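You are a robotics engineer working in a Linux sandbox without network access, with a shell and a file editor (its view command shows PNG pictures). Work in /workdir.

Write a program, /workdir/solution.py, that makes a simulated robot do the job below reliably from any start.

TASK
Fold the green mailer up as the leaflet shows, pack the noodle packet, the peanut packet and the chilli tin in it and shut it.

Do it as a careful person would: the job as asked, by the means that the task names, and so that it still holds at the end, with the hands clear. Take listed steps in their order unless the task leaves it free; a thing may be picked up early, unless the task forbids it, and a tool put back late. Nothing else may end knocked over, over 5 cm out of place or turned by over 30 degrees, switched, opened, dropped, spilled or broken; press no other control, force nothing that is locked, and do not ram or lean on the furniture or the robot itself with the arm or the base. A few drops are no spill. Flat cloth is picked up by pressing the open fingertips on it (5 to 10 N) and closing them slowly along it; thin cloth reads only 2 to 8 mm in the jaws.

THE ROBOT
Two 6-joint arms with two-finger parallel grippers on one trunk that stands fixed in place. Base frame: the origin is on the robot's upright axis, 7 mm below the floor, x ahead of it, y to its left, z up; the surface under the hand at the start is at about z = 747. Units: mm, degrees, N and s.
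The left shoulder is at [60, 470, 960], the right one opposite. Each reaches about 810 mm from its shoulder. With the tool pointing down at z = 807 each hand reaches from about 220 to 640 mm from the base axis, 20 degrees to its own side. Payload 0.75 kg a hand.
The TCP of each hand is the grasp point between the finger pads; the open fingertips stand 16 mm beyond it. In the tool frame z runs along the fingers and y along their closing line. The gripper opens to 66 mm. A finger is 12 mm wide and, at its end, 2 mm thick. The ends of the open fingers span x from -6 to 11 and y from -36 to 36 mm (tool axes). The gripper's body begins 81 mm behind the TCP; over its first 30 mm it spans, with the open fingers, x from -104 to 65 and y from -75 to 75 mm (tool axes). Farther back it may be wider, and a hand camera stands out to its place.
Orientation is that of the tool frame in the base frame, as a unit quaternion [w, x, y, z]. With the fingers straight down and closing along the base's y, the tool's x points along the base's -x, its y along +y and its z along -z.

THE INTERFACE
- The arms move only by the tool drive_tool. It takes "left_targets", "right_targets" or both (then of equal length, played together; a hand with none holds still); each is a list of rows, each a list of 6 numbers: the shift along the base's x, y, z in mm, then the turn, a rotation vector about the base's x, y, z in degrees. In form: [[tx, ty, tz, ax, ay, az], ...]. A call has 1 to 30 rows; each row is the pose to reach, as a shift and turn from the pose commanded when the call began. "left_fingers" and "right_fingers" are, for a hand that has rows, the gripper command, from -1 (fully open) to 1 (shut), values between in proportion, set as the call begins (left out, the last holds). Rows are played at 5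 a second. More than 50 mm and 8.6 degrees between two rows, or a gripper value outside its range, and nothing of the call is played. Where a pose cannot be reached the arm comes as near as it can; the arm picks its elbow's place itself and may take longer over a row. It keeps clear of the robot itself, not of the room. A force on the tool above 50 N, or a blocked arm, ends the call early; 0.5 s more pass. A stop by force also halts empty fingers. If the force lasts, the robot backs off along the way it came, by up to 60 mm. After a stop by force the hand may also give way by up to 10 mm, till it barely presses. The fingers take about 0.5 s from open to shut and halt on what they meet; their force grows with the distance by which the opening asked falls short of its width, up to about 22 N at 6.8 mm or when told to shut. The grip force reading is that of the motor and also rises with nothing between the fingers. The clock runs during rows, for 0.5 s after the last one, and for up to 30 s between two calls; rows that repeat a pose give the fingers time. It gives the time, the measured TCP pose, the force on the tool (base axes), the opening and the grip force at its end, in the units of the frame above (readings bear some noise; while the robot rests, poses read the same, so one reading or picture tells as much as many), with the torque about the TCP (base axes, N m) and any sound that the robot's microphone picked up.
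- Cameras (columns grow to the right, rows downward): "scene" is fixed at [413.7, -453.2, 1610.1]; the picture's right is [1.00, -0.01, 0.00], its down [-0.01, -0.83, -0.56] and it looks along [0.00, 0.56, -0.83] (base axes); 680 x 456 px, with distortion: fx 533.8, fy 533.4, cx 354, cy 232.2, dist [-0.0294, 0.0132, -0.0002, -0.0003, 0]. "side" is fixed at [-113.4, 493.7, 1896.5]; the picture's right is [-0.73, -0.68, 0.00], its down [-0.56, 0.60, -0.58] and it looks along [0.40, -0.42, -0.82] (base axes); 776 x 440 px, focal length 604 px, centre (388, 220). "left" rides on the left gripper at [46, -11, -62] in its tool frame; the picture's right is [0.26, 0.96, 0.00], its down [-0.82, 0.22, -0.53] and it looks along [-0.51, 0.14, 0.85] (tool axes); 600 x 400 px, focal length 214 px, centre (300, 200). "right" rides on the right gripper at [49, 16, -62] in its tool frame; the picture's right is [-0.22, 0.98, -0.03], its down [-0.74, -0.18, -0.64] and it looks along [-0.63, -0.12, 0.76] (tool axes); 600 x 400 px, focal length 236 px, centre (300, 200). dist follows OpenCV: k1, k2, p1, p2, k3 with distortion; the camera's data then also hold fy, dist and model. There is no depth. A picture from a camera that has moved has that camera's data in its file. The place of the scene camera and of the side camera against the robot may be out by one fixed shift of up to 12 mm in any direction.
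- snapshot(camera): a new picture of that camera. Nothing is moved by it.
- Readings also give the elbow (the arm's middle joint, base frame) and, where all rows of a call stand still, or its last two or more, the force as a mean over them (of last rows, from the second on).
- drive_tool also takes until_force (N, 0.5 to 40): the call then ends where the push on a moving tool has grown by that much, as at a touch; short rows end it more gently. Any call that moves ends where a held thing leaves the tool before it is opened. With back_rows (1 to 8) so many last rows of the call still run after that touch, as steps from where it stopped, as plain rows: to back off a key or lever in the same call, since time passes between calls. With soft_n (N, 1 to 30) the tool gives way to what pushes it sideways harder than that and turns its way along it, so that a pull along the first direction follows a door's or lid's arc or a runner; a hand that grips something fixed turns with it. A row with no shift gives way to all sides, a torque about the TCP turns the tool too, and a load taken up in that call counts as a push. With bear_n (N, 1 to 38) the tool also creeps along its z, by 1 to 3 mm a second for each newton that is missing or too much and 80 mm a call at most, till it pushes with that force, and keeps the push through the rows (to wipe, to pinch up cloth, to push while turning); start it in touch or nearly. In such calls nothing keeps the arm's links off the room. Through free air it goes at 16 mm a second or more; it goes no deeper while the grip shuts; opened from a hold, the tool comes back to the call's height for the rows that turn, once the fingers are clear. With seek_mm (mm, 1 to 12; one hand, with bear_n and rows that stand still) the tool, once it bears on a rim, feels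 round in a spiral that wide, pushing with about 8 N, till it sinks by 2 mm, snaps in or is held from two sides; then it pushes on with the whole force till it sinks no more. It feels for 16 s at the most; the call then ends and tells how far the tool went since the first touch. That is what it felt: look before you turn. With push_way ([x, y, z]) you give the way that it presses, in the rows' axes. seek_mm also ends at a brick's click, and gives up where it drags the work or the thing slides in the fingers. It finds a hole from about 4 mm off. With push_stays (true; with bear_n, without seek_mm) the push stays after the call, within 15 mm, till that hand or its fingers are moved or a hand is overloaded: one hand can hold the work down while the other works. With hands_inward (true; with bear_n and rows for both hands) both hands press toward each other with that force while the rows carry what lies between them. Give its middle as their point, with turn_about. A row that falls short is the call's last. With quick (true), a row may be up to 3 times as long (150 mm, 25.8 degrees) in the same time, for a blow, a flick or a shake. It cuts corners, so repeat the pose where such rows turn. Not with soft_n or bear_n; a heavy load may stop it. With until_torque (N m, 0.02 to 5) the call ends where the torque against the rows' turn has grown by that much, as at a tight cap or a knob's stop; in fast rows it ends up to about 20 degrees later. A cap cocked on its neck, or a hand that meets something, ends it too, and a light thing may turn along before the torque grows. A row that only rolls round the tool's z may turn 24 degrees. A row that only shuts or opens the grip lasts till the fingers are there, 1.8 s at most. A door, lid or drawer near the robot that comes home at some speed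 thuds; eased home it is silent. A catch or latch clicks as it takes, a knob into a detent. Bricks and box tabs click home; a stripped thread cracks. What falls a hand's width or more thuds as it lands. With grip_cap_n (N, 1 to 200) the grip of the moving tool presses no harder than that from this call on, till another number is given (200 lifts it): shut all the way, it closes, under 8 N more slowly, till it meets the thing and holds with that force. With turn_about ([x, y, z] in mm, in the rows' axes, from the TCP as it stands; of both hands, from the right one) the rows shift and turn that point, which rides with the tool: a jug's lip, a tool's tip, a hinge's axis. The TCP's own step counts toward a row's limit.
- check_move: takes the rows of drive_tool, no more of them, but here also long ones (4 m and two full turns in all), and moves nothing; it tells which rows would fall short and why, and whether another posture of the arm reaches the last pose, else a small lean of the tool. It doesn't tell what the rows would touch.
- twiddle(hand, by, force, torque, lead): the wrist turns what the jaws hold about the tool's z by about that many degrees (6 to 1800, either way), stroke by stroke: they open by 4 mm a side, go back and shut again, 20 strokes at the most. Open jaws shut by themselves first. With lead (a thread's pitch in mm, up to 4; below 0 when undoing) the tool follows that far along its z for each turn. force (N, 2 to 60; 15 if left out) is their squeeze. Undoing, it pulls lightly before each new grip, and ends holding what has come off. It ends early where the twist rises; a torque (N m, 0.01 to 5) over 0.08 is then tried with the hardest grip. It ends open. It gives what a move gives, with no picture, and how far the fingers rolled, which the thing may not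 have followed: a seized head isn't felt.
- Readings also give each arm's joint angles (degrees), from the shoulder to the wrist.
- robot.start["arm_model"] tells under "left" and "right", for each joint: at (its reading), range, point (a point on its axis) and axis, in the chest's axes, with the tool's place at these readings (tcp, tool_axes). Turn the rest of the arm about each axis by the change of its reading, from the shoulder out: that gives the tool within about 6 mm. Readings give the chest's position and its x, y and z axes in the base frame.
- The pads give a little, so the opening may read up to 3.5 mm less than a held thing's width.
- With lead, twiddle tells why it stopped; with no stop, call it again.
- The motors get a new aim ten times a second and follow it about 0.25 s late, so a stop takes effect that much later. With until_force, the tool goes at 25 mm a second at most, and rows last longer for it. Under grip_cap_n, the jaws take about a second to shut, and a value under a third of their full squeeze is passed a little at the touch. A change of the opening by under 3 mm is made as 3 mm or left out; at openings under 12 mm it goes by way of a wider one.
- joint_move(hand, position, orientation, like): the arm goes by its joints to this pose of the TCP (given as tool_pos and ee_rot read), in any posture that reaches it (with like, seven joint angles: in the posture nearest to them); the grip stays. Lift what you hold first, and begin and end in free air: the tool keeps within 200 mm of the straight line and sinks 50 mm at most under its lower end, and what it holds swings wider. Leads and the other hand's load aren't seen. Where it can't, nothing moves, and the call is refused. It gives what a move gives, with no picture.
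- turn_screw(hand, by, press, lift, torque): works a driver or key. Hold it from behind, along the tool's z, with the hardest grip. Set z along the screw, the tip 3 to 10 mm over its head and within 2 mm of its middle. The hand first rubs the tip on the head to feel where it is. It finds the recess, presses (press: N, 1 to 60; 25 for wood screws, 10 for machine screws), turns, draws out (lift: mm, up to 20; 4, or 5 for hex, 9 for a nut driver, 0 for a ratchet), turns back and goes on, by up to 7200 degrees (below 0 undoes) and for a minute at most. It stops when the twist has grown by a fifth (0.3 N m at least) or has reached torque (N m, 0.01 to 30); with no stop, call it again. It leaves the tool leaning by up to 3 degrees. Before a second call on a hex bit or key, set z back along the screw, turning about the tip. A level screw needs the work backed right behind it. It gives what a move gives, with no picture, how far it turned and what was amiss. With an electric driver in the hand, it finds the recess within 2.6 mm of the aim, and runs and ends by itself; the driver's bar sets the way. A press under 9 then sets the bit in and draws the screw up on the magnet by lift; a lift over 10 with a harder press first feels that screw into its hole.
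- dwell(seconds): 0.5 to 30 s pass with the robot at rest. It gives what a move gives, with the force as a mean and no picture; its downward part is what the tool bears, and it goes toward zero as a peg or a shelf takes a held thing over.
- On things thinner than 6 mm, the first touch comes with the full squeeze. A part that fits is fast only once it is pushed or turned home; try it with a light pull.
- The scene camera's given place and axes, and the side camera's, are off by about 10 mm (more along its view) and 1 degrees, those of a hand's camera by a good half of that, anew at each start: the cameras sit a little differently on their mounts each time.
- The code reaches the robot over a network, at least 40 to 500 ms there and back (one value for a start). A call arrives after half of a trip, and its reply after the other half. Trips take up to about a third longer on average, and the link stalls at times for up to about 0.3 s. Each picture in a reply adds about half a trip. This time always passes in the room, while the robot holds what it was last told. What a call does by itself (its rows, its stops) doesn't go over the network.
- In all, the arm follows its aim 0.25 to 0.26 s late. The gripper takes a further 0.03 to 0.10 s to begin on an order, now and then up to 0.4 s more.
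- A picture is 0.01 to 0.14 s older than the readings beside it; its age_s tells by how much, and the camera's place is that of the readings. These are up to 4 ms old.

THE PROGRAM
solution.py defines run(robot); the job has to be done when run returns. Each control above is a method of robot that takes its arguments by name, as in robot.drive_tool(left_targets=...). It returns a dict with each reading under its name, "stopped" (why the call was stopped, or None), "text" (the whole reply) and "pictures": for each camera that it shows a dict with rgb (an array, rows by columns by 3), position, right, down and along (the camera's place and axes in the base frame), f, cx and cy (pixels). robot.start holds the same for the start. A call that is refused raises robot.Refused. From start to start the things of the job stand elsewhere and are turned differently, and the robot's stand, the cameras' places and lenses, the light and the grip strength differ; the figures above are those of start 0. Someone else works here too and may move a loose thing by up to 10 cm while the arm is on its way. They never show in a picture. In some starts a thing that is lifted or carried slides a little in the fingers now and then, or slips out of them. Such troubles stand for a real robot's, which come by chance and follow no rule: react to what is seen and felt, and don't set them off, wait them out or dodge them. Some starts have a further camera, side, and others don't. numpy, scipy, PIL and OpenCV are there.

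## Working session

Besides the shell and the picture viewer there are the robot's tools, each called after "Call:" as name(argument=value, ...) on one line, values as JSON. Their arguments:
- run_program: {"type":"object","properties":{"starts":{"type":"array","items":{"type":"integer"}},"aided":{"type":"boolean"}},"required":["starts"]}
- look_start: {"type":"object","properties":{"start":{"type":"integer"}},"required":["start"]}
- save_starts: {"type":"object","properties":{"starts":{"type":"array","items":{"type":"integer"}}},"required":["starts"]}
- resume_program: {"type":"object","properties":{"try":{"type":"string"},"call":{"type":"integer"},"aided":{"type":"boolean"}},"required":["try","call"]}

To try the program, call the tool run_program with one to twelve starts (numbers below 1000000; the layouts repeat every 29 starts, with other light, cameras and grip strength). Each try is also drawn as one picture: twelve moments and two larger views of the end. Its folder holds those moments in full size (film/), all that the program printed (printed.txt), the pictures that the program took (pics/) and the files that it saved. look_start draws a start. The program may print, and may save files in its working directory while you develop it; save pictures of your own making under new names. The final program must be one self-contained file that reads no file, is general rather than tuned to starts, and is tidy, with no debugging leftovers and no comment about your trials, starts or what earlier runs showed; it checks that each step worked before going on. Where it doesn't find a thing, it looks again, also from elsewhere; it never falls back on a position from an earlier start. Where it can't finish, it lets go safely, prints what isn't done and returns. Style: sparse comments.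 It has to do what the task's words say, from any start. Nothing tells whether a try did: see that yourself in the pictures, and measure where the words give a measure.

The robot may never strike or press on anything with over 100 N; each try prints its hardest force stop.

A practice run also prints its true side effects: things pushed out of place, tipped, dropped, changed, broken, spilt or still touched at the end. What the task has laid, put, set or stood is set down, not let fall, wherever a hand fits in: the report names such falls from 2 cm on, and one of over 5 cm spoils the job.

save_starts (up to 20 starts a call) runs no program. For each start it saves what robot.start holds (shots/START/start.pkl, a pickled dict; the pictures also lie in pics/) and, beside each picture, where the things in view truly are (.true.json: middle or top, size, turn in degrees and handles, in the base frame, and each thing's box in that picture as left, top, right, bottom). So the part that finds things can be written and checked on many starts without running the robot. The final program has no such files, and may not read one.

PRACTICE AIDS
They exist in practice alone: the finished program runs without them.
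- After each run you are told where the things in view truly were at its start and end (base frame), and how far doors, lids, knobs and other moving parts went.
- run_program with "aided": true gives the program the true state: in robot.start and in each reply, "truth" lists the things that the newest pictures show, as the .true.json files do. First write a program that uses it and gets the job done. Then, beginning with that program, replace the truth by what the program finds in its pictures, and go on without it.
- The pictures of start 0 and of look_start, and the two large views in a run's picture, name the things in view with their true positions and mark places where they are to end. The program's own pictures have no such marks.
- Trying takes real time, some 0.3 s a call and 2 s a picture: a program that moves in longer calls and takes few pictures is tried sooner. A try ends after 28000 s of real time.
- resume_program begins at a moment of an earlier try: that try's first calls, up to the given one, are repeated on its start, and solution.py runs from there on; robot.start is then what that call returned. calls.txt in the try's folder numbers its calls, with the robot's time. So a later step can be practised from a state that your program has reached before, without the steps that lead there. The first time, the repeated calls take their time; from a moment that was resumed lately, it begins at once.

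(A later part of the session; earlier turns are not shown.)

Call:
run_program(starts=[0,1,2,3,5,7,10,11,12,13,15,22], aided=true)

```text
start 0: the program ran to its end; ended at 943 s after 632 calls; force stops 0; side effects: none; picture: runs/140_start0/film.png
truly, at the start (base frame, mm): green mailer middle [368.0, -96.0, 749.0], turned -99.0 degrees; noodle packet middle [299.0, 245.0, 764.0], turned 94.0 degrees; green mailer inside top [372.0, -96.0, 750.0], turned -99.0 degrees; peanut packet middle [365.0, 238.0, 764.0], turned 97.0 degrees; chilli tin middle [504.0, 223.0, 764.0], turned 102.0 degrees; small goods board middle [394.0, 239.0, 751.0], turned -87.0 degrees; green mailer front wall middle [282.0, -81.0, 749.0], turned to 0.0 degrees (shut 90.0, open 0.0); green mailer left front ear middle [302.0, 32.0, 749.0], turned to -0.0 degrees (shut 90.0, open 0.0); green mailer left inner wall middle [400.0, 96.0, 749.0], turned to 0.0 degrees (shut 90.0, open 0.0); green mailer left outer wall middle [389.0, 28.0, 749.0], turned to -0.0 degrees (shut 90.0, open 0.0); green mailer left wall top middle [394.0, 62.0, 749.0], turned to 0.0 degrees (shut 90.0, open 0.0); green mailer right front ear middle [264.0, -195.0, 749.0], turned to -0.0 degrees (shut 90.0, open 0.0); green mailer right outer wall middle [348.0, -219.0, 749.0], turned to -0.0 degrees (shut 90.0, open 0.0); green mailer back wall middle [455.0, -110.0, 749.0], turned to -0.0 degrees (shut 90.0, open 0.0); green mailer left back ear middle [472.0, 3.0, 749.0], turned to 0.0 degrees (shut 90.0, open 0.0); green mailer right wall top middle [342.0, -253.0, 749.0], turned to 0.0 degrees (shut 90.0, open 0.0)
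truly, at the end (base frame, mm): green mailer middle [390.0, -58.0, 749.0], turned -106.0 degrees; noodle packet middle [395.0, -68.0, 776.0], turned 75.0 degrees; peanut packet middle [405.0, -34.0, 758.0], turned -14.0 degrees; napkin middle [540.0, 464.0, 763.0], its own corners [[568.0, 508.0, 766.0], [637.0, 389.0, 756.0], [489.0, 403.0, 748.0], [440.0, 543.0, 748.0]], 25% lying open; small goods board middle [394.0, 239.0, 751.0], turned -87.0 degrees; green mailer right wall top middle [366.0, -145.0, 812.0], turned to 82.5 degrees (shut 90.0, open 0.0); green mailer right outer wall middle [365.0, -148.0, 781.0], turned to 89.6 degrees (shut 90.0, open 0.0); green mailer right inner wall middle [367.0, -141.0, 782.0], turned to 96.8 degrees (shut 90.0, open 0.0); green mailer right lid wing middle [370.0, -135.0, 786.0], turned to 95.8 degrees (shut 90.0, open 0.0); green mailer lid middle [391.0, -58.0, 810.0], turned to 91.4 degrees (shut 90.0, open 0.0); green mailer back wall middle [444.0, -73.0, 780.0], turned to 90.9 degrees (shut 90.0, open 0.0); green mailer tuck flap middle [339.0, -43.0, 779.0], turned to 88.1 degrees (shut 90.0, open 0.0); green mailer front wall middle [336.0, -42.0, 780.0], turned to 89.4 degrees (shut 90.0, open 0.0)
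truly, parts that move: green mailer front wall turns from 90 (shut) to 0 (open) degrees: 0 at the start, 0 to 143.7 on the way, 89.4 at the end; green mailer left front ear turns from 90 (shut) to 0 (open) degrees: -0 at the start, -26.5 to 172 on the way, 89.9 at the end; green mailer left inner wall turns from 90 (shut) to 0 (open) degrees: 0 at the start, 0 to 111.2 on the way, 101.8 at the end; green mailer left outer wall turns from 90 (shut) to 0 (open) degrees: -0 at the start, -0.1 to 91.3 on the way, 89.7 at the end; green mailer left wall top turns from 90 (shut) to 0 (open) degrees: 0 at the start, 0 to 86 on the way, 77.4 at the end; green mailer right front ear turns from 90 (shut) to 0 (open) degrees: -0 at the start, -10.5 to 172 on the way, 89.5 at the end; green mailer right outer wall turns from 90 (shut) to 0 (open) degrees: -0 at the start, -0.1 to 91 on the way, 89.6 at the end; green mailer back wall turns from 90 (shut) to 0 (open) degrees: -0 at the start, -0 to 91.2 on the way, 90.9 at the end
locking the right side: the right hand was held off its way
locking the right side: the right hand was held off its way
locking the right side: the right hand was held off its way
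marks 0:0 1:54 2:108 3:145 4:249 5:305 6:451 7:531 8:592 9:625 sim 943 real 1766

start 1: the program ran to its end; ended at 801 s after 499 calls; force stops 0; side effects: none; picture: runs/140_start1/film.png
truly, at the start (base frame, mm): green mailer middle [324.0, -142.0, 749.0], turned -89.0 degrees; noodle packet middle [339.0, 163.0, 764.0], turned 76.0 degrees; green mailer inside top [328.0, -142.0, 751.0], turned -89.0 degrees; peanut packet middle [436.0, 159.0, 763.0], turned 75.0 degrees; chilli tin middle [524.0, 128.0, 764.0], turned -170.0 degrees; green mailer left inner wall middle [322.0, 52.0, 749.0], turned to 0.0 degrees (shut 90.0, open 0.0); small goods board middle [426.0, 148.0, 752.0], turned -108.0 degrees; green mailer left wall top middle [322.0, 18.0, 749.0], turned to 0.0 degrees (shut 90.0, open 0.0); green mailer front wall middle [236.0, -143.0, 749.0], turned to 0.0 degrees (shut 90.0, open 0.0); green mailer left outer wall middle [323.0, -17.0, 749.0], turned to -0.0 degrees (shut 90.0, open 0.0); green mailer back wall middle [412.0, -141.0, 749.0], turned to -0.0 degrees (shut 90.0, open 0.0); green mailer right outer wall middle [325.0, -267.0, 749.0], turned to -0.0 degrees (shut 90.0, open 0.0); green mailer left back ear middle [410.0, -26.0, 749.0], turned to 0.0 degrees (shut 90.0, open 0.0); green mailer right front ear middle [238.0, -258.0, 749.0], turned to -0.0 degrees (shut 90.0, open 0.0); green mailer right back ear middle [412.0, -256.0, 749.0], turned to 0.0 degrees (shut 90.0, open 0.0); green mailer left front ear middle [236.0, -28.0, 749.0], turned to -0.0 degrees (shut 90.0, open 0.0)
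truly, at the end (base frame, mm): green mailer middle [363.0, -67.0, 749.0], turned -101.0 degrees; noodle packet middle [369.0, -78.0, 777.0], turned 79.0 degrees; green mailer inside top [367.0, -68.0, 751.0], turned -101.0 degrees; peanut packet middle [372.0, -43.0, 759.0], turned -12.0 degrees; chilli tin middle [360.0, -109.0, 760.0], turned 163.0 degrees; napkin middle [515.0, 369.0, 764.0], its own corners [[545.0, 412.0, 767.0], [609.0, 290.0, 757.0], [462.0, 310.0, 749.0], [418.0, 452.0, 749.0]], 25% lying open; green mailer right wall top middle [345.0, -156.0, 813.0], turned to 82.4 degrees (shut 90.0, open 0.0); green mailer right outer wall middle [345.0, -159.0, 781.0], turned to 89.6 degrees (shut 90.0, open 0.0); green mailer right inner wall middle [346.0, -152.0, 782.0], turned to 96.9 degrees (shut 90.0, open 0.0); green mailer right lid wing middle [349.0, -146.0, 787.0], turned to 95.0 degrees (shut 90.0, open 0.0); small goods board middle [426.0, 149.0, 752.0], turned -108.0 degrees; green mailer lid middle [364.0, -67.0, 810.0], turned to 91.4 degrees (shut 90.0, open 0.0); green mailer back wall middle [418.0, -78.0, 781.0], turned to 90.9 degrees (shut 90.0, open 0.0); green mailer tuck flap middle [310.0, -57.0, 780.0], turned to 88.1 degrees (shut 90.0, open 0.0); green mailer front wall middle [307.0, -56.0, 781.0], turned to 89.5 degrees (shut 90.0, open 0.0); green mailer left wall top middle [381.0, 21.0, 812.0], turned to 92.9 degrees (shut 90.0, open 0.0)
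truly, parts that move: green mailer left inner wall turns from 90 (shut) to 0 (open) degrees: 0 at the start, -1.1 to 109.4 on the way, 86.5 at the end; green mailer left wall top turns from 90 (shut) to 0 (open) degrees: 0 at the start, -1.1 to 94.2 on the way, 92.9 at the end; green mailer front wall turns from 90 (shut) to 0 (open) degrees: 0 at the start, 0 to 150.3 on the way, 89.5 at the end; green mailer left outer wall turns from 90 (shut) to 0 (open) degrees: -0 at the start, -0.5 to 90.7 on the way, 89.6 at the end; green mailer back wall turns from 90 (shut) to 0 (open) degrees: -0 at the start, -0 to 91.2 on the way, 90.9 at the end; green mailer right outer wall turns from 90 (shut) to 0 (open) degrees: -0 at the start, -0.5 to 90.4 on the way, 89.6 at the end; green mailer left back ear turns from 90 (shut) to 0 (open) degrees: 0 at the start, -23.3 to 172 on the way, 89.8 at the end; green mailer right front ear turns from 90 (shut) to 0 (open) degrees: -0 at the start, -33.3 to 172 on the way, 89.5 at the end
marks 0:0 1:50 2:111 3:148 4:250 5:295 6:329 7:409 8:466 9:492 sim 801 real 1451

start 2: the program ran to its end; ended at 368 s after 197 calls; force stops 2, the hardest at 62 N; side effects: none; picture: runs/140_start2/film.png
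truly, at the start (base frame, mm): green mailer middle [346.0, -75.0, 732.0], turned -108.0 degrees; noodle packet middle [377.0, 270.0, 748.0], turned 150.0 degrees; green mailer inside top [350.0, -76.0, 733.0], turned -108.0 degrees; peanut packet middle [474.0, 223.0, 747.0], turned 65.0 degrees; chilli tin middle [572.0, 212.0, 747.0], turned -169.0 degrees; small goods board middle [467.0, 245.0, 735.0], turned -102.0 degrees; green mailer front wall middle [263.0, -48.0, 732.0], turned to 0.0 degrees (shut 90.0, open 0.0); napkin middle [594.0, 448.0, 746.0], its own corners [[627.0, 489.0, 749.0], [682.0, 362.0, 739.0], [536.0, 393.0, 731.0], [504.0, 538.0, 731.0]], 25% lying open; green mailer left inner wall middle [406.0, 110.0, 732.0], turned to 0.0 degrees (shut 90.0, open 0.0); green mailer right front ear middle [228.0, -158.0, 732.0], turned to -0.0 degrees (shut 90.0, open 0.0); green mailer right outer wall middle [308.0, -194.0, 732.0], turned to -0.0 degrees (shut 90.0, open 0.0); green mailer left front ear middle [299.0, 61.0, 732.0], turned to -0.0 degrees (shut 90.0, open 0.0); green mailer left wall top middle [396.0, 77.0, 732.0], turned to 0.0 degrees (shut 90.0, open 0.0); green mailer right wall top middle [297.0, -227.0, 732.0], turned to 0.0 degrees (shut 90.0, open 0.0); green mailer back wall middle [430.0, -102.0, 732.0], turned to -0.0 degrees (shut 90.0, open 0.0); green mailer left outer wall middle [385.0, 44.0, 732.0], turned to -0.0 degrees (shut 90.0, open 0.0)
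truly, at the end (base frame, mm): green mailer middle [416.0, -306.0, 790.0], turned -82.0 degrees; noodle packet middle [377.0, 270.0, 748.0], turned 150.0 degrees; green mailer inside top [419.0, -305.0, 786.0], turned -82.0 degrees; peanut packet middle [474.0, 223.0, 747.0], turned 65.0 degrees; chilli tin middle [572.0, 212.0, 747.0], turned -169.0 degrees; green mailer right front ear middle [446.0, -419.0, 853.0], turned to -2.4 degrees (shut 90.0, open 0.0); green mailer front wall middle [431.0, -305.0, 855.0], turned to 84.2 degrees (shut 90.0, open 0.0); green mailer right outer wall middle [435.0, -429.0, 787.0], turned to 1.7 degrees (shut 90.0, open 0.0); green mailer right wall top middle [440.0, -464.0, 787.0], turned to -1.3 degrees (shut 90.0, open 0.0); green mailer right inner wall middle [445.0, -498.0, 786.0], turned to -1.4 degrees (shut 90.0, open 0.0); green mailer right back ear middle [474.0, -393.0, 757.0], turned to 77.0 degrees (shut 90.0, open 0.0); green mailer left front ear middle [412.0, -193.0, 864.0], turned to -16.2 degrees (shut 90.0, open 0.0); green mailer back wall middle [462.0, -298.0, 735.0], turned to 74.5 degrees (shut 90.0, open 0.0); green mailer left outer wall middle [399.0, -182.0, 792.0], turned to 0.6 degrees (shut 90.0, open 0.0); green mailer right lid wing middle [562.0, -390.0, 733.0], turned to 3.0 degrees (shut 90.0, open 0.0); small goods board middle [467.0, 245.0, 735.0], turned -102.0 degrees
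truly, parts that move: green mailer front wall turns from 90 (shut) to 0 (open) degrees: 0 at the start, 0 to 153.3 on the way, 84.2 at the end; green mailer left inner wall turns from 90 (shut) to 0 (open) degrees: 0 at the start, 0 to 3.9 on the way, 1.2 at the end; green mailer right front ear turns from 90 (shut) to 0 (open) degrees: -0 at the start, -47.1 to 60.2 on the way, -2.4 at the end; green mailer right outer wall turns from 90 (shut) to 0 (open) degrees: -0 at the start, -6 to 1.7 on the way, 1.7 at the end; green mailer left front ear turns from 90 (shut) to 0 (open) degrees: -0 at the start, -47.1 to 1.4 on the way, -16.2 at the end; green mailer left wall top turns from 90 (shut) to 0 (open) degrees: 0 at the start, 0 to 4.2 on the way, 1.2 at the end; green mailer right wall top turns from 90 (shut) to 0 (open) degrees: 0 at the start, -2.7 to 4 on the way, -1.3 at the end; green mailer back wall turns from 90 (shut) to 0 (open) degrees: -0 at the start, -0 to 88.1 on the way, 74.5 at the end
folding the right wing: the fingers lost their hold
folding the right front ear: stopped in row 12 (right hand): the force on the tool passed its limit at 60 N (the readings are from after the stop); th
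STUCK step 3: the mailer does not look as it should
marks 0:0 1:54 2:123 3:162 sim 368 real 588

start 3: the program ran to its end; ended at 865 s after 499 calls; force stops 0; side effects: none; picture: runs/140_start3/film.png
truly, at the start (base frame, mm): green mailer middle [305.0, -159.0, 749.0], turned -121.0 degrees; noodle packet middle [272.0, 205.0, 765.0], turned -88.0 degrees; green mailer inside top [309.0, -161.0, 750.0], turned -121.0 degrees; peanut packet middle [359.0, 205.0, 764.0], turned 47.0 degrees; chilli tin middle [469.0, 165.0, 764.0], turned 54.0 degrees; small goods board middle [361.0, 191.0, 752.0], turned -99.0 degrees; green mailer back wall middle [381.0, -205.0, 749.0], turned to -0.0 degrees (shut 90.0, open 0.0); green mailer front wall middle [230.0, -114.0, 749.0], turned to 0.0 degrees (shut 90.0, open 0.0); green mailer left outer wall middle [370.0, -52.0, 749.0], turned to -0.0 degrees (shut 90.0, open 0.0); green mailer left back ear middle [439.0, -105.0, 749.0], turned to 0.0 degrees (shut 90.0, open 0.0); green mailer left front ear middle [291.0, -16.0, 749.0], turned to -0.0 degrees (shut 90.0, open 0.0); green mailer right outer wall middle [241.0, -266.0, 749.0], turned to -0.0 degrees (shut 90.0, open 0.0); green mailer left wall top middle [388.0, -22.0, 749.0], turned to 0.0 degrees (shut 90.0, open 0.0); green mailer right back ear middle [320.0, -302.0, 749.0], turned to 0.0 degrees (shut 90.0, open 0.0); green mailer right front ear middle [172.0, -213.0, 749.0], turned to -0.0 degrees (shut 90.0, open 0.0); green mailer lid middle [455.0, -249.0, 749.0], turned to -0.0 degrees (shut 90.0, open 0.0)
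truly, at the end (base frame, mm): green mailer middle [372.0, -70.0, 749.0], turned -100.0 degrees; noodle packet middle [380.0, -75.0, 775.0], turned -101.0 degrees; peanut packet middle [384.0, -45.0, 758.0], turned -11.0 degrees; napkin middle [477.0, 406.0, 763.0], its own corners [[508.0, 450.0, 766.0], [571.0, 327.0, 756.0], [424.0, 348.0, 748.0], [382.0, 491.0, 748.0]], 25% lying open; green mailer right wall top middle [356.0, -158.0, 812.0], turned to 82.9 degrees (shut 90.0, open 0.0); small goods board middle [361.0, 191.0, 752.0], turned -99.0 degrees; green mailer right outer wall middle [356.0, -162.0, 781.0], turned to 89.6 degrees (shut 90.0, open 0.0); green mailer right inner wall middle [357.0, -155.0, 782.0], turned to 96.4 degrees (shut 90.0, open 0.0); green mailer right lid wing middle [359.0, -148.0, 787.0], turned to 95.3 degrees (shut 90.0, open 0.0); green mailer lid middle [373.0, -70.0, 810.0], turned to 91.3 degrees (shut 90.0, open 0.0); green mailer back wall middle [427.0, -79.0, 781.0], turned to 91.0 degrees (shut 90.0, open 0.0); green mailer tuck flap middle [319.0, -60.0, 779.0], turned to 88.3 degrees (shut 90.0, open 0.0); green mailer front wall middle [316.0, -60.0, 780.0], turned to 89.3 degrees (shut 90.0, open 0.0)
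truly, parts that move: green mailer back wall turns from 90 (shut) to 0 (open) degrees: -0 at the start, -0 to 91.2 on the way, 91 at the end; green mailer front wall turns from 90 (shut) to 0 (open) degrees: 0 at the start, 0 to 151.7 on the way, 89.3 at the end; green mailer left outer wall turns from 90 (shut) to 0 (open) degrees: -0 at the start, -0.1 to 90.5 on the way, 89.7 at the end; green mailer left back ear turns from 90 (shut) to 0 (open) degrees: 0 at the start, -15.9 to 172 on the way, 90 at the end; green mailer left front ear turns from 90 (shut) to 0 (open) degrees: -0 at the start, -39 to 172 on the way, 89.5 at the end; green mailer right outer wall turns from 90 (shut) to 0 (open) degrees: -0 at the start, -0.1 to 90.5 on the way, 89.6 at the end; green mailer left wall top turns from 90 (shut) to 0 (open) degrees: 0 at the start, 0 to 80.8 on the way, 77.2 at the end; green mailer right back ear turns from 90 (shut) to 0 (open) degrees: 0 at the start, -15.9 to 172 on the way, 89.5 at the end
marks 0:0 1:48 2:124 3:152 4:248 5:295 6:332 7:409 8:471 9:495 sim 865 real 1588

start 5: the program ran to its end; ended at 750 s after 536 calls; force stops 3, the hardest at 50 N; side effects: none; picture: runs/140_start5/film.png
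truly, at the start (base frame, mm): green mailer middle [383.0, -274.0, 749.0], turned -59.0 degrees; noodle packet middle [352.0, 73.0, 764.0], turned -56.0 degrees; green mailer inside top [386.0, -272.0, 750.0], turned -59.0 degrees; peanut packet middle [461.0, 92.0, 763.0], turned -143.0 degrees; chilli tin middle [570.0, 63.0, 764.0], turned -34.0 degrees; green mailer right back ear middle [516.0, -329.0, 749.0], turned to 0.0 degrees (shut 90.0, open 0.0); green mailer back wall middle [459.0, -229.0, 749.0], turned to -0.0 degrees (shut 90.0, open 0.0); green mailer right outer wall middle [447.0, -381.0, 749.0], turned to -0.0 degrees (shut 90.0, open 0.0); green mailer right wall top middle [464.0, -411.0, 749.0], turned to 0.0 degrees (shut 90.0, open 0.0); green mailer right lid wing middle [587.0, -275.0, 749.0], turned to 0.0 degrees (shut 90.0, open 0.0); small goods board middle [470.0, 64.0, 751.0], turned -107.0 degrees; green mailer lid middle [533.0, -185.0, 749.0], turned to -0.0 degrees (shut 90.0, open 0.0); green mailer right inner wall middle [482.0, -441.0, 749.0], turned to 0.0 degrees (shut 90.0, open 0.0); green mailer right front ear middle [367.0, -417.0, 749.0], turned to -0.0 degrees (shut 90.0, open 0.0); green mailer front wall middle [307.0, -318.0, 749.0], turned to 0.0 degrees (shut 90.0, open 0.0); green mailer left back ear middle [399.0, -131.0, 749.0], turned to 0.0 degrees (shut 90.0, open 0.0)
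truly, at the end (base frame, mm): green mailer middle [339.0, -216.0, 749.0], turned -81.0 degrees; noodle packet middle [352.0, 76.0, 764.0], turned -57.0 degrees; green mailer inside top [343.0, -215.0, 750.0], turned -81.0 degrees; peanut packet middle [461.0, 95.0, 763.0], turned -144.0 degrees; chilli tin middle [569.0, 64.0, 764.0], turned -34.0 degrees; green mailer right lid wing middle [429.0, -308.0, 866.0], turned to 3.3 degrees (shut 90.0, open 0.0); green mailer right inner wall middle [371.0, -407.0, 749.0], turned to 0.0 degrees (shut 90.0, open 0.0); green mailer right front ear middle [317.0, -309.0, 782.0], turned to 92.4 degrees (shut 90.0, open 0.0); green mailer right wall top middle [365.0, -374.0, 749.0], turned to 0.1 degrees (shut 90.0, open 0.0); green mailer right back ear middle [390.0, -298.0, 782.0], turned to 91.6 degrees (shut 90.0, open 0.0); green mailer right outer wall middle [359.0, -339.0, 749.0], turned to 0.0 degrees (shut 90.0, open 0.0); green mailer tuck flap middle [426.0, -202.0, 947.0], turned to -0.0 degrees (shut 90.0, open 0.0); green mailer lid middle [413.0, -204.0, 865.0], turned to -0.2 degrees (shut 90.0, open 0.0); green mailer front wall middle [278.0, -226.0, 779.0], turned to 80.9 degrees (shut 90.0, open 0.0); green mailer back wall middle [400.0, -206.0, 780.0], turned to 81.0 degrees (shut 90.0, open 0.0); green mailer left lid wing middle [396.0, -100.0, 865.0], turned to 0.0 degrees (shut 90.0, open 0.0)
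truly, parts that move: green mailer right back ear turns from 90 (shut) to 0 (open) degrees: 0 at the start, -21 to 172 on the way, 91.6 at the end; green mailer back wall turns from 90 (shut) to 0 (open) degrees: -0 at the start, -0 to 88.9 on the way, 81 at the end; green mailer right outer wall turns from 90 (shut) to 0 (open) degrees: -0 at the start, -0.2 to 0.2 on the way, 0 at the end; green mailer right wall top turns from 90 (shut) to 0 (open) degrees: 0 at the start, 0 to 0.1 on the way, 0.1 at the end; green mailer right lid wing turns from 90 (shut) to 0 (open) degrees: 0 at the start, -9 to 55.5 on the way, 3.3 at the end; green mailer lid turns from 90 (shut) to 0 (open) degrees: -0 at the start, -5 to 2.3 on the way, -0.2 at the end; green mailer right inner wall turns from 90 (shut) to 0 (open) degrees: 0 at the start, 0 to 0.1 on the way, 0 at the end; green mailer right front ear turns from 90 (shut) to 0 (open) degrees: -0 at the start, -38.6 to 172 on the way, 92.4 at the end
folding the left back ear: the right hand does not reach [ 394. -315.  753.]
folding the left front ear: stopped in row 9 (right hand): the force on the tool passed its limit at 50 N (the readings are from after the stop); the 
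folding the left front ear: stopped in row 12 (right hand): the force on the tool passed its limit at 50 N (the readings are from after the stop); the
folding the left front ear: stopped in row 11 (right hand): the force on the tool passed its limit at 50 N (the readings are from after the stop); the
locking the left side: the right hand does not reach [ 345. -308.  753.]
locking the left side: the right hand does not reach [ 349. -304.  755.]
locking the left side: the right hand does not reach [ 354. -306.  755.]
locking the left side: the right hand does not reach [ 357. -306.  755.]
STUCK step 4: the left side does not lock
marks 0:0 1:49 2:154 3:182 4:411 sim 750 real 1416

start 7: the program ran to its end; ended at 854 s after 537 calls; force stops 0; side effects: none; picture: runs/140_start7/film.png
truly, at the start (base frame, mm): green mailer middle [318.0, -106.0, 739.0], turned -94.0 degrees; noodle packet middle [424.0, 191.0, 755.0], turned -132.0 degrees; green mailer inside top [322.0, -106.0, 741.0], turned -94.0 degrees; peanut packet middle [513.0, 179.0, 755.0], turned 45.0 degrees; chilli tin middle [569.0, 147.0, 754.0], turned 9.0 degrees; green mailer back wall middle [406.0, -111.0, 739.0], turned to -0.0 degrees (shut 90.0, open 0.0); green mailer front wall middle [231.0, -100.0, 739.0], turned to 0.0 degrees (shut 90.0, open 0.0); green mailer right outer wall middle [310.0, -230.0, 739.0], turned to -0.0 degrees (shut 90.0, open 0.0); green mailer right back ear middle [397.0, -226.0, 739.0], turned to 0.0 degrees (shut 90.0, open 0.0); green mailer left outer wall middle [326.0, 19.0, 739.0], turned to -0.0 degrees (shut 90.0, open 0.0); green mailer left back ear middle [412.0, 4.0, 739.0], turned to 0.0 degrees (shut 90.0, open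 0.0); green mailer right front ear middle [224.0, -215.0, 739.0], turned to -0.0 degrees (shut 90.0, open 0.0); green mailer right wall top middle [308.0, -265.0, 739.0], turned to 0.0 degrees (shut 90.0, open 0.0); green mailer lid middle [493.0, -117.0, 739.0], turned to -0.0 degrees (shut 90.0, open 0.0); green mailer left front ear middle [239.0, 15.0, 739.0], turned to -0.0 degrees (shut 90.0, open 0.0); green mailer left inner wall middle [331.0, 88.0, 739.0], turned to 0.0 degrees (shut 90.0, open 0.0)
truly, at the end (base frame, mm): green mailer middle [369.0, -56.0, 739.0], turned -96.0 degrees; noodle packet middle [374.0, -66.0, 767.0], turned -96.0 degrees; peanut packet middle [377.0, -32.0, 749.0], turned -5.0 degrees; napkin middle [530.0, 354.0, 754.0], its own corners [[564.0, 394.0, 756.0], [618.0, 267.0, 747.0], [472.0, 299.0, 738.0], [441.0, 445.0, 738.0]], 25% lying open; green mailer right wall top middle [359.0, -146.0, 803.0], turned to 82.6 degrees (shut 90.0, open 0.0); green mailer right outer wall middle [359.0, -149.0, 771.0], turned to 89.6 degrees (shut 90.0, open 0.0); green mailer right back ear middle [390.0, -149.0, 769.0], turned to 89.5 degrees (shut 90.0, open 0.0); green mailer right inner wall middle [359.0, -142.0, 772.0], turned to 96.7 degrees (shut 90.0, open 0.0); green mailer right lid wing middle [361.0, -136.0, 777.0], turned to 95.4 degrees (shut 90.0, open 0.0); small goods board middle [506.0, 165.0, 742.0], turned -99.0 degrees; green mailer lid middle [369.0, -56.0, 800.0], turned to 91.4 degrees (shut 90.0, open 0.0); green mailer back wall middle [424.0, -62.0, 771.0], turned to 90.9 degrees (shut 90.0, open 0.0); green mailer tuck flap middle [315.0, -51.0, 770.0], turned to 88.2 degrees (shut 90.0, open 0.0);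 green mailer front wall middle [312.0, -50.0, 770.0], turned to 89.4 degrees (shut 90.0, open 0.0); green mailer left wall top middle [378.0, 33.0, 802.0], turned to 92.8 degrees (shut 90.0, open 0.0)
truly, parts that move: green mailer back wall turns from 90 (shut) to 0 (open) degrees: -0 at the start, -0 to 91.2 on the way, 90.9 at the end; green mailer front wall turns from 90 (shut) to 0 (open) degrees: 0 at the start, 0 to 149.1 on the way, 89.4 at the end; green mailer right outer wall turns from 90 (shut) to 0 (open) degrees: -0 at the start, -0.9 to 90.4 on the way, 89.6 at the end; green mailer right back ear turns from 90 (shut) to 0 (open) degrees: 0 at the start, -21 to 172 on the way, 89.5 at the end; green mailer left outer wall turns from 90 (shut) to 0 (open) degrees: -0 at the start, -0.1 to 90.5 on the way, 89.6 at the end; green mailer left back ear turns from 90 (shut) to 0 (open) degrees: 0 at the start, -21 to 172 on the way, 89.5 at the end; green mailer right front ear turns from 90 (shut) to 0 (open) degrees: -0 at the start, -27.4 to 172 on the way, 89.5 at the end; green mailer right wall top turns from 90 (shut) to 0 (open) degrees: 0 at the start, 0 to 99.4 on the way, 82.6 at the end
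folding the right wing: the fingers lost their hold
folding the right wing: the fingers lost their hold
marks 0:0 1:52 2:147 3:185 4:277 5:329 6:366 7:445 8:508 9:533 sim 854 real 1551

start 10: the program ran to its end; ended at 814 s after 512 calls; force stops 0; side effects: none; picture: runs/140_start10/film.png
truly, at the start (base frame, mm): green mailer middle [339.0, -109.0, 738.0], turned -100.0 degrees; noodle packet middle [369.0, 195.0, 753.0], turned 108.0 degrees; green mailer inside top [342.0, -109.0, 740.0], turned -100.0 degrees; peanut packet middle [457.0, 209.0, 753.0], turned -47.0 degrees; chilli tin middle [541.0, 237.0, 753.0], turned 171.0 degrees; green mailer left inner wall middle [373.0, 82.0, 738.0], turned to 0.0 degrees (shut 90.0, open 0.0); green mailer left wall top middle [367.0, 49.0, 738.0], turned to 0.0 degrees (shut 90.0, open 0.0); small goods board middle [443.0, 211.0, 741.0], turned -89.0 degrees; green mailer left front ear middle [273.0, 20.0, 738.0], turned to -0.0 degrees (shut 90.0, open 0.0); green mailer front wall middle [252.0, -93.0, 738.0], turned to 0.0 degrees (shut 90.0, open 0.0); green mailer left outer wall middle [361.0, 14.0, 738.0], turned to -0.0 degrees (shut 90.0, open 0.0); green mailer right front ear middle [233.0, -207.0, 738.0], turned to -0.0 degrees (shut 90.0, open 0.0); green mailer right outer wall middle [317.0, -232.0, 738.0], turned to -0.0 degrees (shut 90.0, open 0.0); green mailer back wall middle [425.0, -124.0, 738.0], turned to -0.0 degrees (shut 90.0, open 0.0); green mailer left back ear middle [444.0, -11.0, 738.0], turned to 0.0 degrees (shut 90.0, open 0.0); green mailer right wall top middle [310.0, -266.0, 738.0], turned to 0.0 degrees (shut 90.0, open 0.0)
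truly, at the end (base frame, mm): green mailer middle [373.0, -47.0, 738.0], turned -96.0 degrees; noodle packet middle [377.0, -53.0, 765.0], turned 84.0 degrees; green mailer inside top [377.0, -47.0, 740.0], turned -96.0 degrees; peanut packet middle [381.0, -23.0, 748.0], turned 172.0 degrees; chilli tin middle [372.0, -86.0, 748.0], turned 129.0 degrees; napkin middle [571.0, 391.0, 753.0], its own corners [[602.0, 433.0, 755.0], [663.0, 309.0, 746.0], [516.0, 333.0, 737.0], [477.0, 477.0, 737.0]], 25% lying open; small goods board middle [443.0, 211.0, 741.0], turned -89.0 degrees; green mailer right wall top middle [363.0, -137.0, 802.0], turned to 81.5 degrees (shut 90.0, open 0.0); green mailer right outer wall middle [363.0, -140.0, 770.0], turned to 89.6 degrees (shut 90.0, open 0.0); green mailer right inner wall middle [364.0, -133.0, 771.0], turned to 97.8 degrees (shut 90.0, open 0.0); green mailer right lid wing middle [365.0, -127.0, 776.0], turned to 95.3 degrees (shut 90.0, open 0.0); green mailer lid middle [373.0, -47.0, 799.0], turned to 91.5 degrees (shut 90.0, open 0.0); green mailer left wall top middle [382.0, 43.0, 802.0], turned to 79.6 degrees (shut 90.0, open 0.0); green mailer back wall middle [428.0, -53.0, 770.0], turned to 90.9 degrees (shut 90.0, open 0.0); green mailer tuck flap middle [319.0, -41.0, 769.0], turned to 88.1 degrees (shut 90.0, open 0.0); green mailer front wall middle [316.0, -41.0, 769.0], turned to 89.5 degrees (shut 90.0, open 0.0)
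truly, parts that move: green mailer left inner wall turns from 90 (shut) to 0 (open) degrees: 0 at the start, 0 to 108.8 on the way, 99.6 at the end; green mailer left wall top turns from 90 (shut) to 0 (open) degrees: 0 at the start, 0 to 88.4 on the way, 79.6 at the end; green mailer left front ear turns from 90 (shut) to 0 (open) degrees: -0 at the start, -30.3 to 172 on the way, 89.5 at the end; green mailer front wall turns from 90 (shut) to 0 (open) degrees: 0 at the start, 0 to 146.1 on the way, 89.5 at the end; green mailer left outer wall turns from 90 (shut) to 0 (open) degrees: -0 at the start, -0.1 to 90.5 on the way, 89.7 at the end; green mailer right front ear turns from 90 (shut) to 0 (open) degrees: -0 at the start, -17.3 to 172 on the way, 89.5 at the end; green mailer right outer wall turns from 90 (shut) to 0 (open) degrees: -0 at the start, -0.5 to 90.4 on the way, 89.6 at the end; green mailer back wall turns from 90 (shut) to 0 (open) degrees: -0 at the start, -0 to 91.2 on the way, 90.9 at the end
folding the right wing: the fingers lost their hold
packing the peanut packet: the fingers lost their hold
marks 0:0 1:51 2:120 3:164 4:262 5:306 6:339 7:430 8:483 9:507 sim 814 real 1493

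start 11: the program ran to its end; ended at 849 s after 536 calls; force stops 0; side effects: none; picture: runs/140_start11/film.png
truly, at the start (base frame, mm): green mailer middle [362.0, -112.0, 746.0], turned -68.0 degrees; noodle packet middle [475.0, 185.0, 763.0], turned 144.0 degrees; green mailer inside top [366.0, -110.0, 748.0], turned -68.0 degrees; peanut packet middle [579.0, 177.0, 763.0], turned -82.0 degrees; chilli tin middle [665.0, 195.0, 761.0], turned -152.0 degrees; green mailer front wall middle [281.0, -145.0, 746.0], turned to 0.0 degrees (shut 90.0, open 0.0); green mailer right front ear middle [326.0, -251.0, 746.0], turned to -0.0 degrees (shut 90.0, open 0.0); green mailer right outer wall middle [410.0, -228.0, 746.0], turned to -0.0 degrees (shut 90.0, open 0.0); green mailer back wall middle [444.0, -78.0, 746.0], turned to -0.0 degrees (shut 90.0, open 0.0); green mailer left front ear middle [238.0, -39.0, 746.0], turned to -0.0 degrees (shut 90.0, open 0.0); green mailer left outer wall middle [314.0, 4.0, 746.0], turned to -0.0 degrees (shut 90.0, open 0.0); green mailer right wall top middle [423.0, -260.0, 746.0], turned to 0.0 degrees (shut 90.0, open 0.0); green mailer right back ear middle [486.0, -185.0, 746.0], turned to 0.0 degrees (shut 90.0, open 0.0); green mailer left wall top middle [301.0, 36.0, 746.0], turned to 0.0 degrees (shut 90.0, open 0.0); green mailer right inner wall middle [436.0, -291.0, 746.0], turned to 0.0 degrees (shut 90.0, open 0.0); green mailer left back ear middle [398.0, 27.0, 746.0], turned to 0.0 degrees (shut 90.0, open 0.0)
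truly, at the end (base frame, mm): green mailer middle [371.0, -68.0, 746.0], turned -104.0 degrees; noodle packet middle [375.0, -73.0, 776.0], turned 75.0 degrees; green mailer inside top [375.0, -69.0, 748.0], turned -104.0 degrees; peanut packet middle [383.0, -44.0, 757.0], turned -13.0 degrees; chilli tin middle [366.0, -107.0, 756.0], turned -176.0 degrees; green mailer right wall top middle [349.0, -156.0, 810.0], turned to 81.8 degrees (shut 90.0, open 0.0); napkin middle [585.0, 362.0, 761.0], its own corners [[618.0, 403.0, 764.0], [673.0, 276.0, 754.0], [527.0, 307.0, 746.0], [494.0, 452.0, 746.0]], 25% lying open; green mailer right outer wall middle [348.0, -159.0, 778.0], turned to 89.6 degrees (shut 90.0, open 0.0); green mailer right inner wall middle [350.0, -152.0, 779.0], turned to 97.5 degrees (shut 90.0, open 0.0); green mailer right lid wing middle [352.0, -146.0, 784.0], turned to 94.9 degrees (shut 90.0, open 0.0); small goods board middle [559.0, 196.0, 749.0], turned -89.0 degrees; green mailer lid middle [371.0, -68.0, 807.0], turned to 91.2 degrees (shut 90.0, open 0.0); green mailer back wall middle [425.0, -82.0, 778.0], turned to 91.1 degrees (shut 90.0, open 0.0); green mailer tuck flap middle [319.0, -55.0, 777.0], turned to 88.4 degrees (shut 90.0, open 0.0); green mailer front wall middle [316.0, -54.0, 778.0], turned to 89.2 degrees (shut 90.0, open 0.0)
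truly, parts that move: green mailer front wall turns from 90 (shut) to 0 (open) degrees: 0 at the start, 0 to 147.8 on the way, 89.2 at the end; green mailer right front ear turns from 90 (shut) to 0 (open) degrees: -0 at the start, -22.7 to 172 on the way, 89.5 at the end; green mailer right outer wall turns from 90 (shut) to 0 (open) degrees: -0 at the start, -0.1 to 90.4 on the way, 89.6 at the end; green mailer back wall turns from 90 (shut) to 0 (open) degrees: -0 at the start, -0 to 91.2 on the way, 91.1 at the end; green mailer left front ear turns from 90 (shut) to 0 (open) degrees: -0 at the start, -34.8 to 172 on the way, 89.5 at the end; green mailer left outer wall turns from 90 (shut) to 0 (open) degrees: -0 at the start, -0.1 to 91 on the way, 89.6 at the end; green mailer right wall top turns from 90 (shut) to 0 (open) degrees: 0 at the start, 0 to 99.6 on the way, 81.8 at the end; green mailer right back ear turns from 90 (shut) to 0 (open) degrees: 0 at the start, -14.5 to 172 on the way, 89.8 at the end
packing the chilli tin: the fingers lost their hold
marks 0:0 1:53 2:119 3:158 4:258 5:317 6:351 7:446 8:503 9:528 sim 849 real 1509

start 12: the program ran to its end; ended at 953 s after 630 calls; force stops 0; side effects: kit box lid is still touched; kit box flap is still touched; picture: runs/140_start12/film.png
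truly, at the start (base frame, mm): green mailer middle [331.0, -129.0, 747.0], turned -90.0 degrees; noodle packet middle [297.0, 224.0, 764.0], turned 72.0 degrees; green mailer inside top [335.0, -129.0, 749.0], turned -90.0 degrees; peanut packet middle [385.0, 182.0, 763.0], turned -5.0 degrees; chilli tin middle [452.0, 210.0, 763.0], turned -78.0 degrees; green mailer front wall middle [243.0, -129.0, 747.0], turned to 0.0 degrees (shut 90.0, open 0.0); green mailer back wall middle [419.0, -128.0, 747.0], turned to -0.0 degrees (shut 90.0, open 0.0); small goods board middle [379.0, 206.0, 750.0], turned -99.0 degrees; green mailer left outer wall middle [330.0, -4.0, 747.0], turned to -0.0 degrees (shut 90.0, open 0.0); green mailer left front ear middle [244.0, -14.0, 747.0], turned to -0.0 degrees (shut 90.0, open 0.0); green mailer left back ear middle [417.0, -13.0, 747.0], turned to 0.0 degrees (shut 90.0, open 0.0); green mailer left wall top middle [330.0, 31.0, 747.0], turned to 0.0 degrees (shut 90.0, open 0.0); green mailer right outer wall middle [331.0, -254.0, 747.0], turned to -0.0 degrees (shut 90.0, open 0.0); green mailer right front ear middle [245.0, -244.0, 747.0], turned to -0.0 degrees (shut 90.0, open 0.0); green mailer right back ear middle [418.0, -243.0, 747.0], turned to 0.0 degrees (shut 90.0, open 0.0); green mailer left inner wall middle [330.0, 66.0, 747.0], turned to 0.0 degrees (shut 90.0, open 0.0)
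truly, at the end (base frame, mm): green mailer middle [343.0, -414.0, 852.0], turned 180.0 degrees; noodle packet middle [328.0, -428.0, 883.0], turned 17.0 degrees; green mailer lid middle [341.0, -464.0, 980.0], turned to -17.1 degrees (shut 90.0, open 0.0); green mailer tuck flap middle [340.0, -444.0, 1024.0], turned to 116.2 degrees (shut 90.0, open 0.0); green mailer left lid wing middle [421.0, -442.0, 984.0], turned to 94.8 degrees (shut 90.0, open 0.0); green mailer right lid wing middle [261.0, -441.0, 982.0], turned to 94.9 degrees (shut 90.0, open 0.0); green mailer back wall middle [342.0, -464.0, 894.0], turned to 89.7 degrees (shut 90.0, open 0.0); green mailer left wall top middle [432.0, -403.0, 916.0], turned to 80.4 degrees (shut 90.0, open 0.0); green mailer left inner wall middle [429.0, -409.0, 886.0], turned to 98.8 degrees (shut 90.0, open 0.0); green mailer front wall middle [343.0, -353.0, 872.0], turned to 89.5 degrees (shut 90.0, open 0.0); napkin middle [536.0, 434.0, 762.0], its own corners [[567.0, 478.0, 765.0], [632.0, 356.0, 755.0], [484.0, 375.0, 747.0], [439.0, 517.0, 747.0]], 25% lying open; small goods board middle [379.0, 206.0, 750.0], turned -99.0 degrees
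truly, parts that move: green mailer front wall turns from 90 (shut) to 0 (open) degrees: 0 at the start, 0 to 153.3 on the way, 89.5 at the end; green mailer back wall turns from 90 (shut) to 0 (open) degrees: -0 at the start, -0 to 91.3 on the way, 89.7 at the end; green mailer left outer wall turns from 90 (shut) to 0 (open) degrees: -0 at the start, -0.1 to 90.5 on the way, 89.6 at the end; green mailer left front ear turns from 90 (shut) to 0 (open) degrees: -0 at the start, -46.4 to 172 on the way, 89.5 at the end; green mailer left back ear turns from 90 (shut) to 0 (open) degrees: 0 at the start, -27.8 to 172 on the way, 89.5 at the end; green mailer left wall top turns from 90 (shut) to 0 (open) degrees: 0 at the start, 0 to 90.2 on the way, 80.4 at the end; green mailer right outer wall turns from 90 (shut) to 0 (open) degrees: -0 at the start, -0.4 to 90.5 on the way, 89.6 at the end; green mailer right front ear turns from 90 (shut) to 0 (open) degrees: -0 at the start, -46.4 to 172 on the way, 89.5 at the end
folding the right wing: the fingers lost their hold
STUCK step 8: the mailer does not look as it should
marks 0:0 1:52 2:121 3:169 4:270 5:321 6:360 7:435 8:500 sim 953 real 1855

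start 13: the program ran to its end; ended at 877 s after 529 calls; force stops 4, the hardest at 53 N; side effects: none; picture: runs/140_start13/film.png
truly, at the start (base frame, mm): green mailer middle [422.0, -213.0, 745.0], turned -123.0 degrees; noodle packet middle [393.0, 122.0, 761.0], turned 150.0 degrees; green mailer inside top [425.0, -215.0, 747.0], turned -123.0 degrees; peanut packet middle [482.0, 99.0, 761.0], turned 68.0 degrees; chilli tin middle [546.0, 89.0, 760.0], turned 112.0 degrees; green mailer front wall middle [348.0, -165.0, 745.0], turned to 0.0 degrees (shut 90.0, open 0.0); green mailer right front ear middle [286.0, -262.0, 745.0], turned to -0.0 degrees (shut 90.0, open 0.0); green mailer right outer wall middle [354.0, -318.0, 745.0], turned to -0.0 degrees (shut 90.0, open 0.0); small goods board middle [474.0, 115.0, 748.0], turned -97.0 degrees; green mailer left front ear middle [411.0, -69.0, 745.0], turned to -0.0 degrees (shut 90.0, open 0.0); green mailer right wall top middle [335.0, -347.0, 745.0], turned to 0.0 degrees (shut 90.0, open 0.0); green mailer back wall middle [496.0, -261.0, 745.0], turned to -0.0 degrees (shut 90.0, open 0.0); green mailer right back ear middle [432.0, -356.0, 745.0], turned to 0.0 degrees (shut 90.0, open 0.0); green mailer right inner wall middle [316.0, -376.0, 745.0], turned to 0.0 degrees (shut 90.0, open 0.0); green mailer left outer wall middle [490.0, -108.0, 745.0], turned to -0.0 degrees (shut 90.0, open 0.0); green mailer left inner wall middle [527.0, -50.0, 745.0], turned to 0.0 degrees (shut 90.0, open 0.0)
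truly, at the end (base frame, mm): green mailer middle [395.0, -68.0, 745.0], turned -119.0 degrees; noodle packet middle [393.0, 122.0, 761.0], turned 150.0 degrees; green mailer inside top [399.0, -69.0, 747.0], turned -119.0 degrees; peanut packet middle [482.0, 99.0, 761.0], turned 68.0 degrees; chilli tin middle [546.0, 89.0, 760.0], turned 112.0 degrees; green mailer right lid wing middle [397.0, -188.0, 864.0], turned to 14.5 degrees (shut 90.0, open 0.0); green mailer right wall top middle [352.0, -147.0, 809.0], turned to 81.8 degrees (shut 90.0, open 0.0); green mailer right outer wall middle [350.0, -150.0, 777.0], turned to 89.6 degrees (shut 90.0, open 0.0); green mailer tuck flap middle [463.0, -104.0, 945.0], turned to -0.0 degrees (shut 90.0, open 0.0); green mailer right inner wall middle [354.0, -143.0, 778.0], turned to 97.5 degrees (shut 90.0, open 0.0); green mailer lid middle [452.0, -99.0, 863.0], turned to -7.3 degrees (shut 90.0, open 0.0); napkin middle [642.0, 290.0, 760.0], its own corners [[677.0, 329.0, 763.0], [727.0, 201.0, 753.0], [583.0, 237.0, 745.0], [555.0, 384.0, 745.0]], 25% lying open; green mailer back wall middle [445.0, -95.0, 777.0], turned to 89.2 degrees (shut 90.0, open 0.0); small goods board middle [474.0, 115.0, 748.0], turned -97.0 degrees; green mailer front wall middle [345.0, -40.0, 777.0], turned to 89.3 degrees (shut 90.0, open 0.0)
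truly, parts that move: green mailer front wall turns from 90 (shut) to 0 (open) degrees: 0 at the start, 0 to 149.6 on the way, 89.3 at the end; green mailer right front ear turns from 90 (shut) to 0 (open) degrees: -0 at the start, -31.5 to 172 on the way, 89.5 at the end; green mailer right outer wall turns from 90 (shut) to 0 (open) degrees: -0 at the start, -0.3 to 90.5 on the way, 89.6 at the end; green mailer left front ear turns from 90 (shut) to 0 (open) degrees: -0 at the start, -34.7 to 172 on the way, 89.5 at the end; green mailer right wall top turns from 90 (shut) to 0 (open) degrees: 0 at the start, 0 to 99.3 on the way, 81.8 at the end; green mailer back wall turns from 90 (shut) to 0 (open) degrees: -0 at the start, -0 to 90.9 on the way, 89.2 at the end; green mailer right back ear turns from 90 (shut) to 0 (open) degrees: 0 at the start, -25 to 172 on the way, 89.5 at the end; green mailer right inner wall turns from 90 (shut) to 0 (open) degrees: 0 at the start, 0 to 108.5 on the way, 97.5 at the end
folding the back: stopped in row 23 (left hand): the force on the tool passed its limit at 50 N (the readings are from after the stop); the commanded 
folding the front: stopped in row 5 (right hand): the force on the tool passed its limit at 53 N (the readings are from after the stop); the commanded
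folding the front: the fingers lost their hold
folding the front: stopped in row 6 (left hand): the force on the tool passed its limit at 50 N (the readings are from after the stop); the commanded 
locking the left side: the wall does not close
STUCK step 6: row 10 (row 10: the arm would meet the other arm; short by 4.0 mm and 2.0 degrees)
marks 0:0 1:49 2:158 3:226 4:373 5:483 6:521 sim 877 real 1576

start 15: the program ran to its end; ended at 879 s after 553 calls; force stops 0; side effects: none; picture: runs/140_start15/film.png
truly, at the start (base frame, mm): green mailer middle [388.0, -140.0, 740.0], turned -111.0 degrees; noodle packet middle [351.0, 302.0, 756.0], turned -140.0 degrees; green mailer inside top [392.0, -141.0, 741.0], turned -111.0 degrees; peanut packet middle [333.0, 211.0, 755.0], turned 32.0 degrees; chilli tin middle [368.0, 122.0, 755.0], turned -117.0 degrees; green mailer front wall middle [306.0, -108.0, 740.0], turned to 0.0 degrees (shut 90.0, open 0.0); small goods board middle [353.0, 228.0, 742.0], turned -178.0 degrees; green mailer right front ear middle [266.0, -216.0, 740.0], turned to -0.0 degrees (shut 90.0, open 0.0); green mailer right outer wall middle [343.0, -256.0, 740.0], turned to -0.0 degrees (shut 90.0, open 0.0); green mailer left front ear middle [349.0, -1.0, 740.0], turned to -0.0 degrees (shut 90.0, open 0.0); green mailer right wall top middle [330.0, -289.0, 740.0], turned to 0.0 degrees (shut 90.0, open 0.0); green mailer back wall middle [470.0, -172.0, 740.0], turned to -0.0 degrees (shut 90.0, open 0.0); green mailer left inner wall middle [458.0, 41.0, 740.0], turned to 0.0 degrees (shut 90.0, open 0.0); green mailer left outer wall middle [433.0, -23.0, 740.0], turned to -0.0 degrees (shut 90.0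, open 0.0); green mailer left wall top middle [446.0, 9.0, 740.0], turned to 0.0 degrees (shut 90.0, open 0.0); green mailer right back ear middle [428.0, -278.0, 740.0], turned to 0.0 degrees (shut 90.0, open 0.0)
truly, at the end (base frame, mm): green mailer middle [372.0, -60.0, 740.0], turned -99.0 degrees; noodle packet middle [377.0, -65.0, 767.0], turned -100.0 degrees; green mailer inside top [376.0, -61.0, 741.0], turned -99.0 degrees; peanut packet middle [380.0, -36.0, 750.0], turned -9.0 degrees; chilli tin middle [372.0, -100.0, 750.0], turned -127.0 degrees; small goods board middle [353.0, 228.0, 742.0], turned -178.0 degrees; napkin middle [573.0, 359.0, 754.0], its own corners [[607.0, 401.0, 757.0], [662.0, 274.0, 747.0], [516.0, 304.0, 739.0], [483.0, 449.0, 739.0]], 25% lying open; green mailer right wall top middle [358.0, -149.0, 803.0], turned to 82.5 degrees (shut 90.0, open 0.0); green mailer right outer wall middle [358.0, -152.0, 772.0], turned to 89.6 degrees (shut 90.0, open 0.0); green mailer right inner wall middle [359.0, -145.0, 773.0], turned to 96.8 degrees (shut 90.0, open 0.0); green mailer right lid wing middle [361.0, -139.0, 777.0], turned to 95.2 degrees (shut 90.0, open 0.0); green mailer lid middle [373.0, -60.0, 801.0], turned to 91.4 degrees (shut 90.0, open 0.0); green mailer back wall middle [427.0, -68.0, 771.0], turned to 90.9 degrees (shut 90.0, open 0.0); green mailer tuck flap middle [319.0, -52.0, 770.0], turned to 88.2 degrees (shut 90.0, open 0.0); green mailer front wall middle [316.0, -51.0, 771.0], turned to 89.5 degrees (shut 90.0, open 0.0); green mailer left wall top middle [386.0, 29.0, 803.0], turned to 79.1 degrees (shut 90.0, open 0.0)
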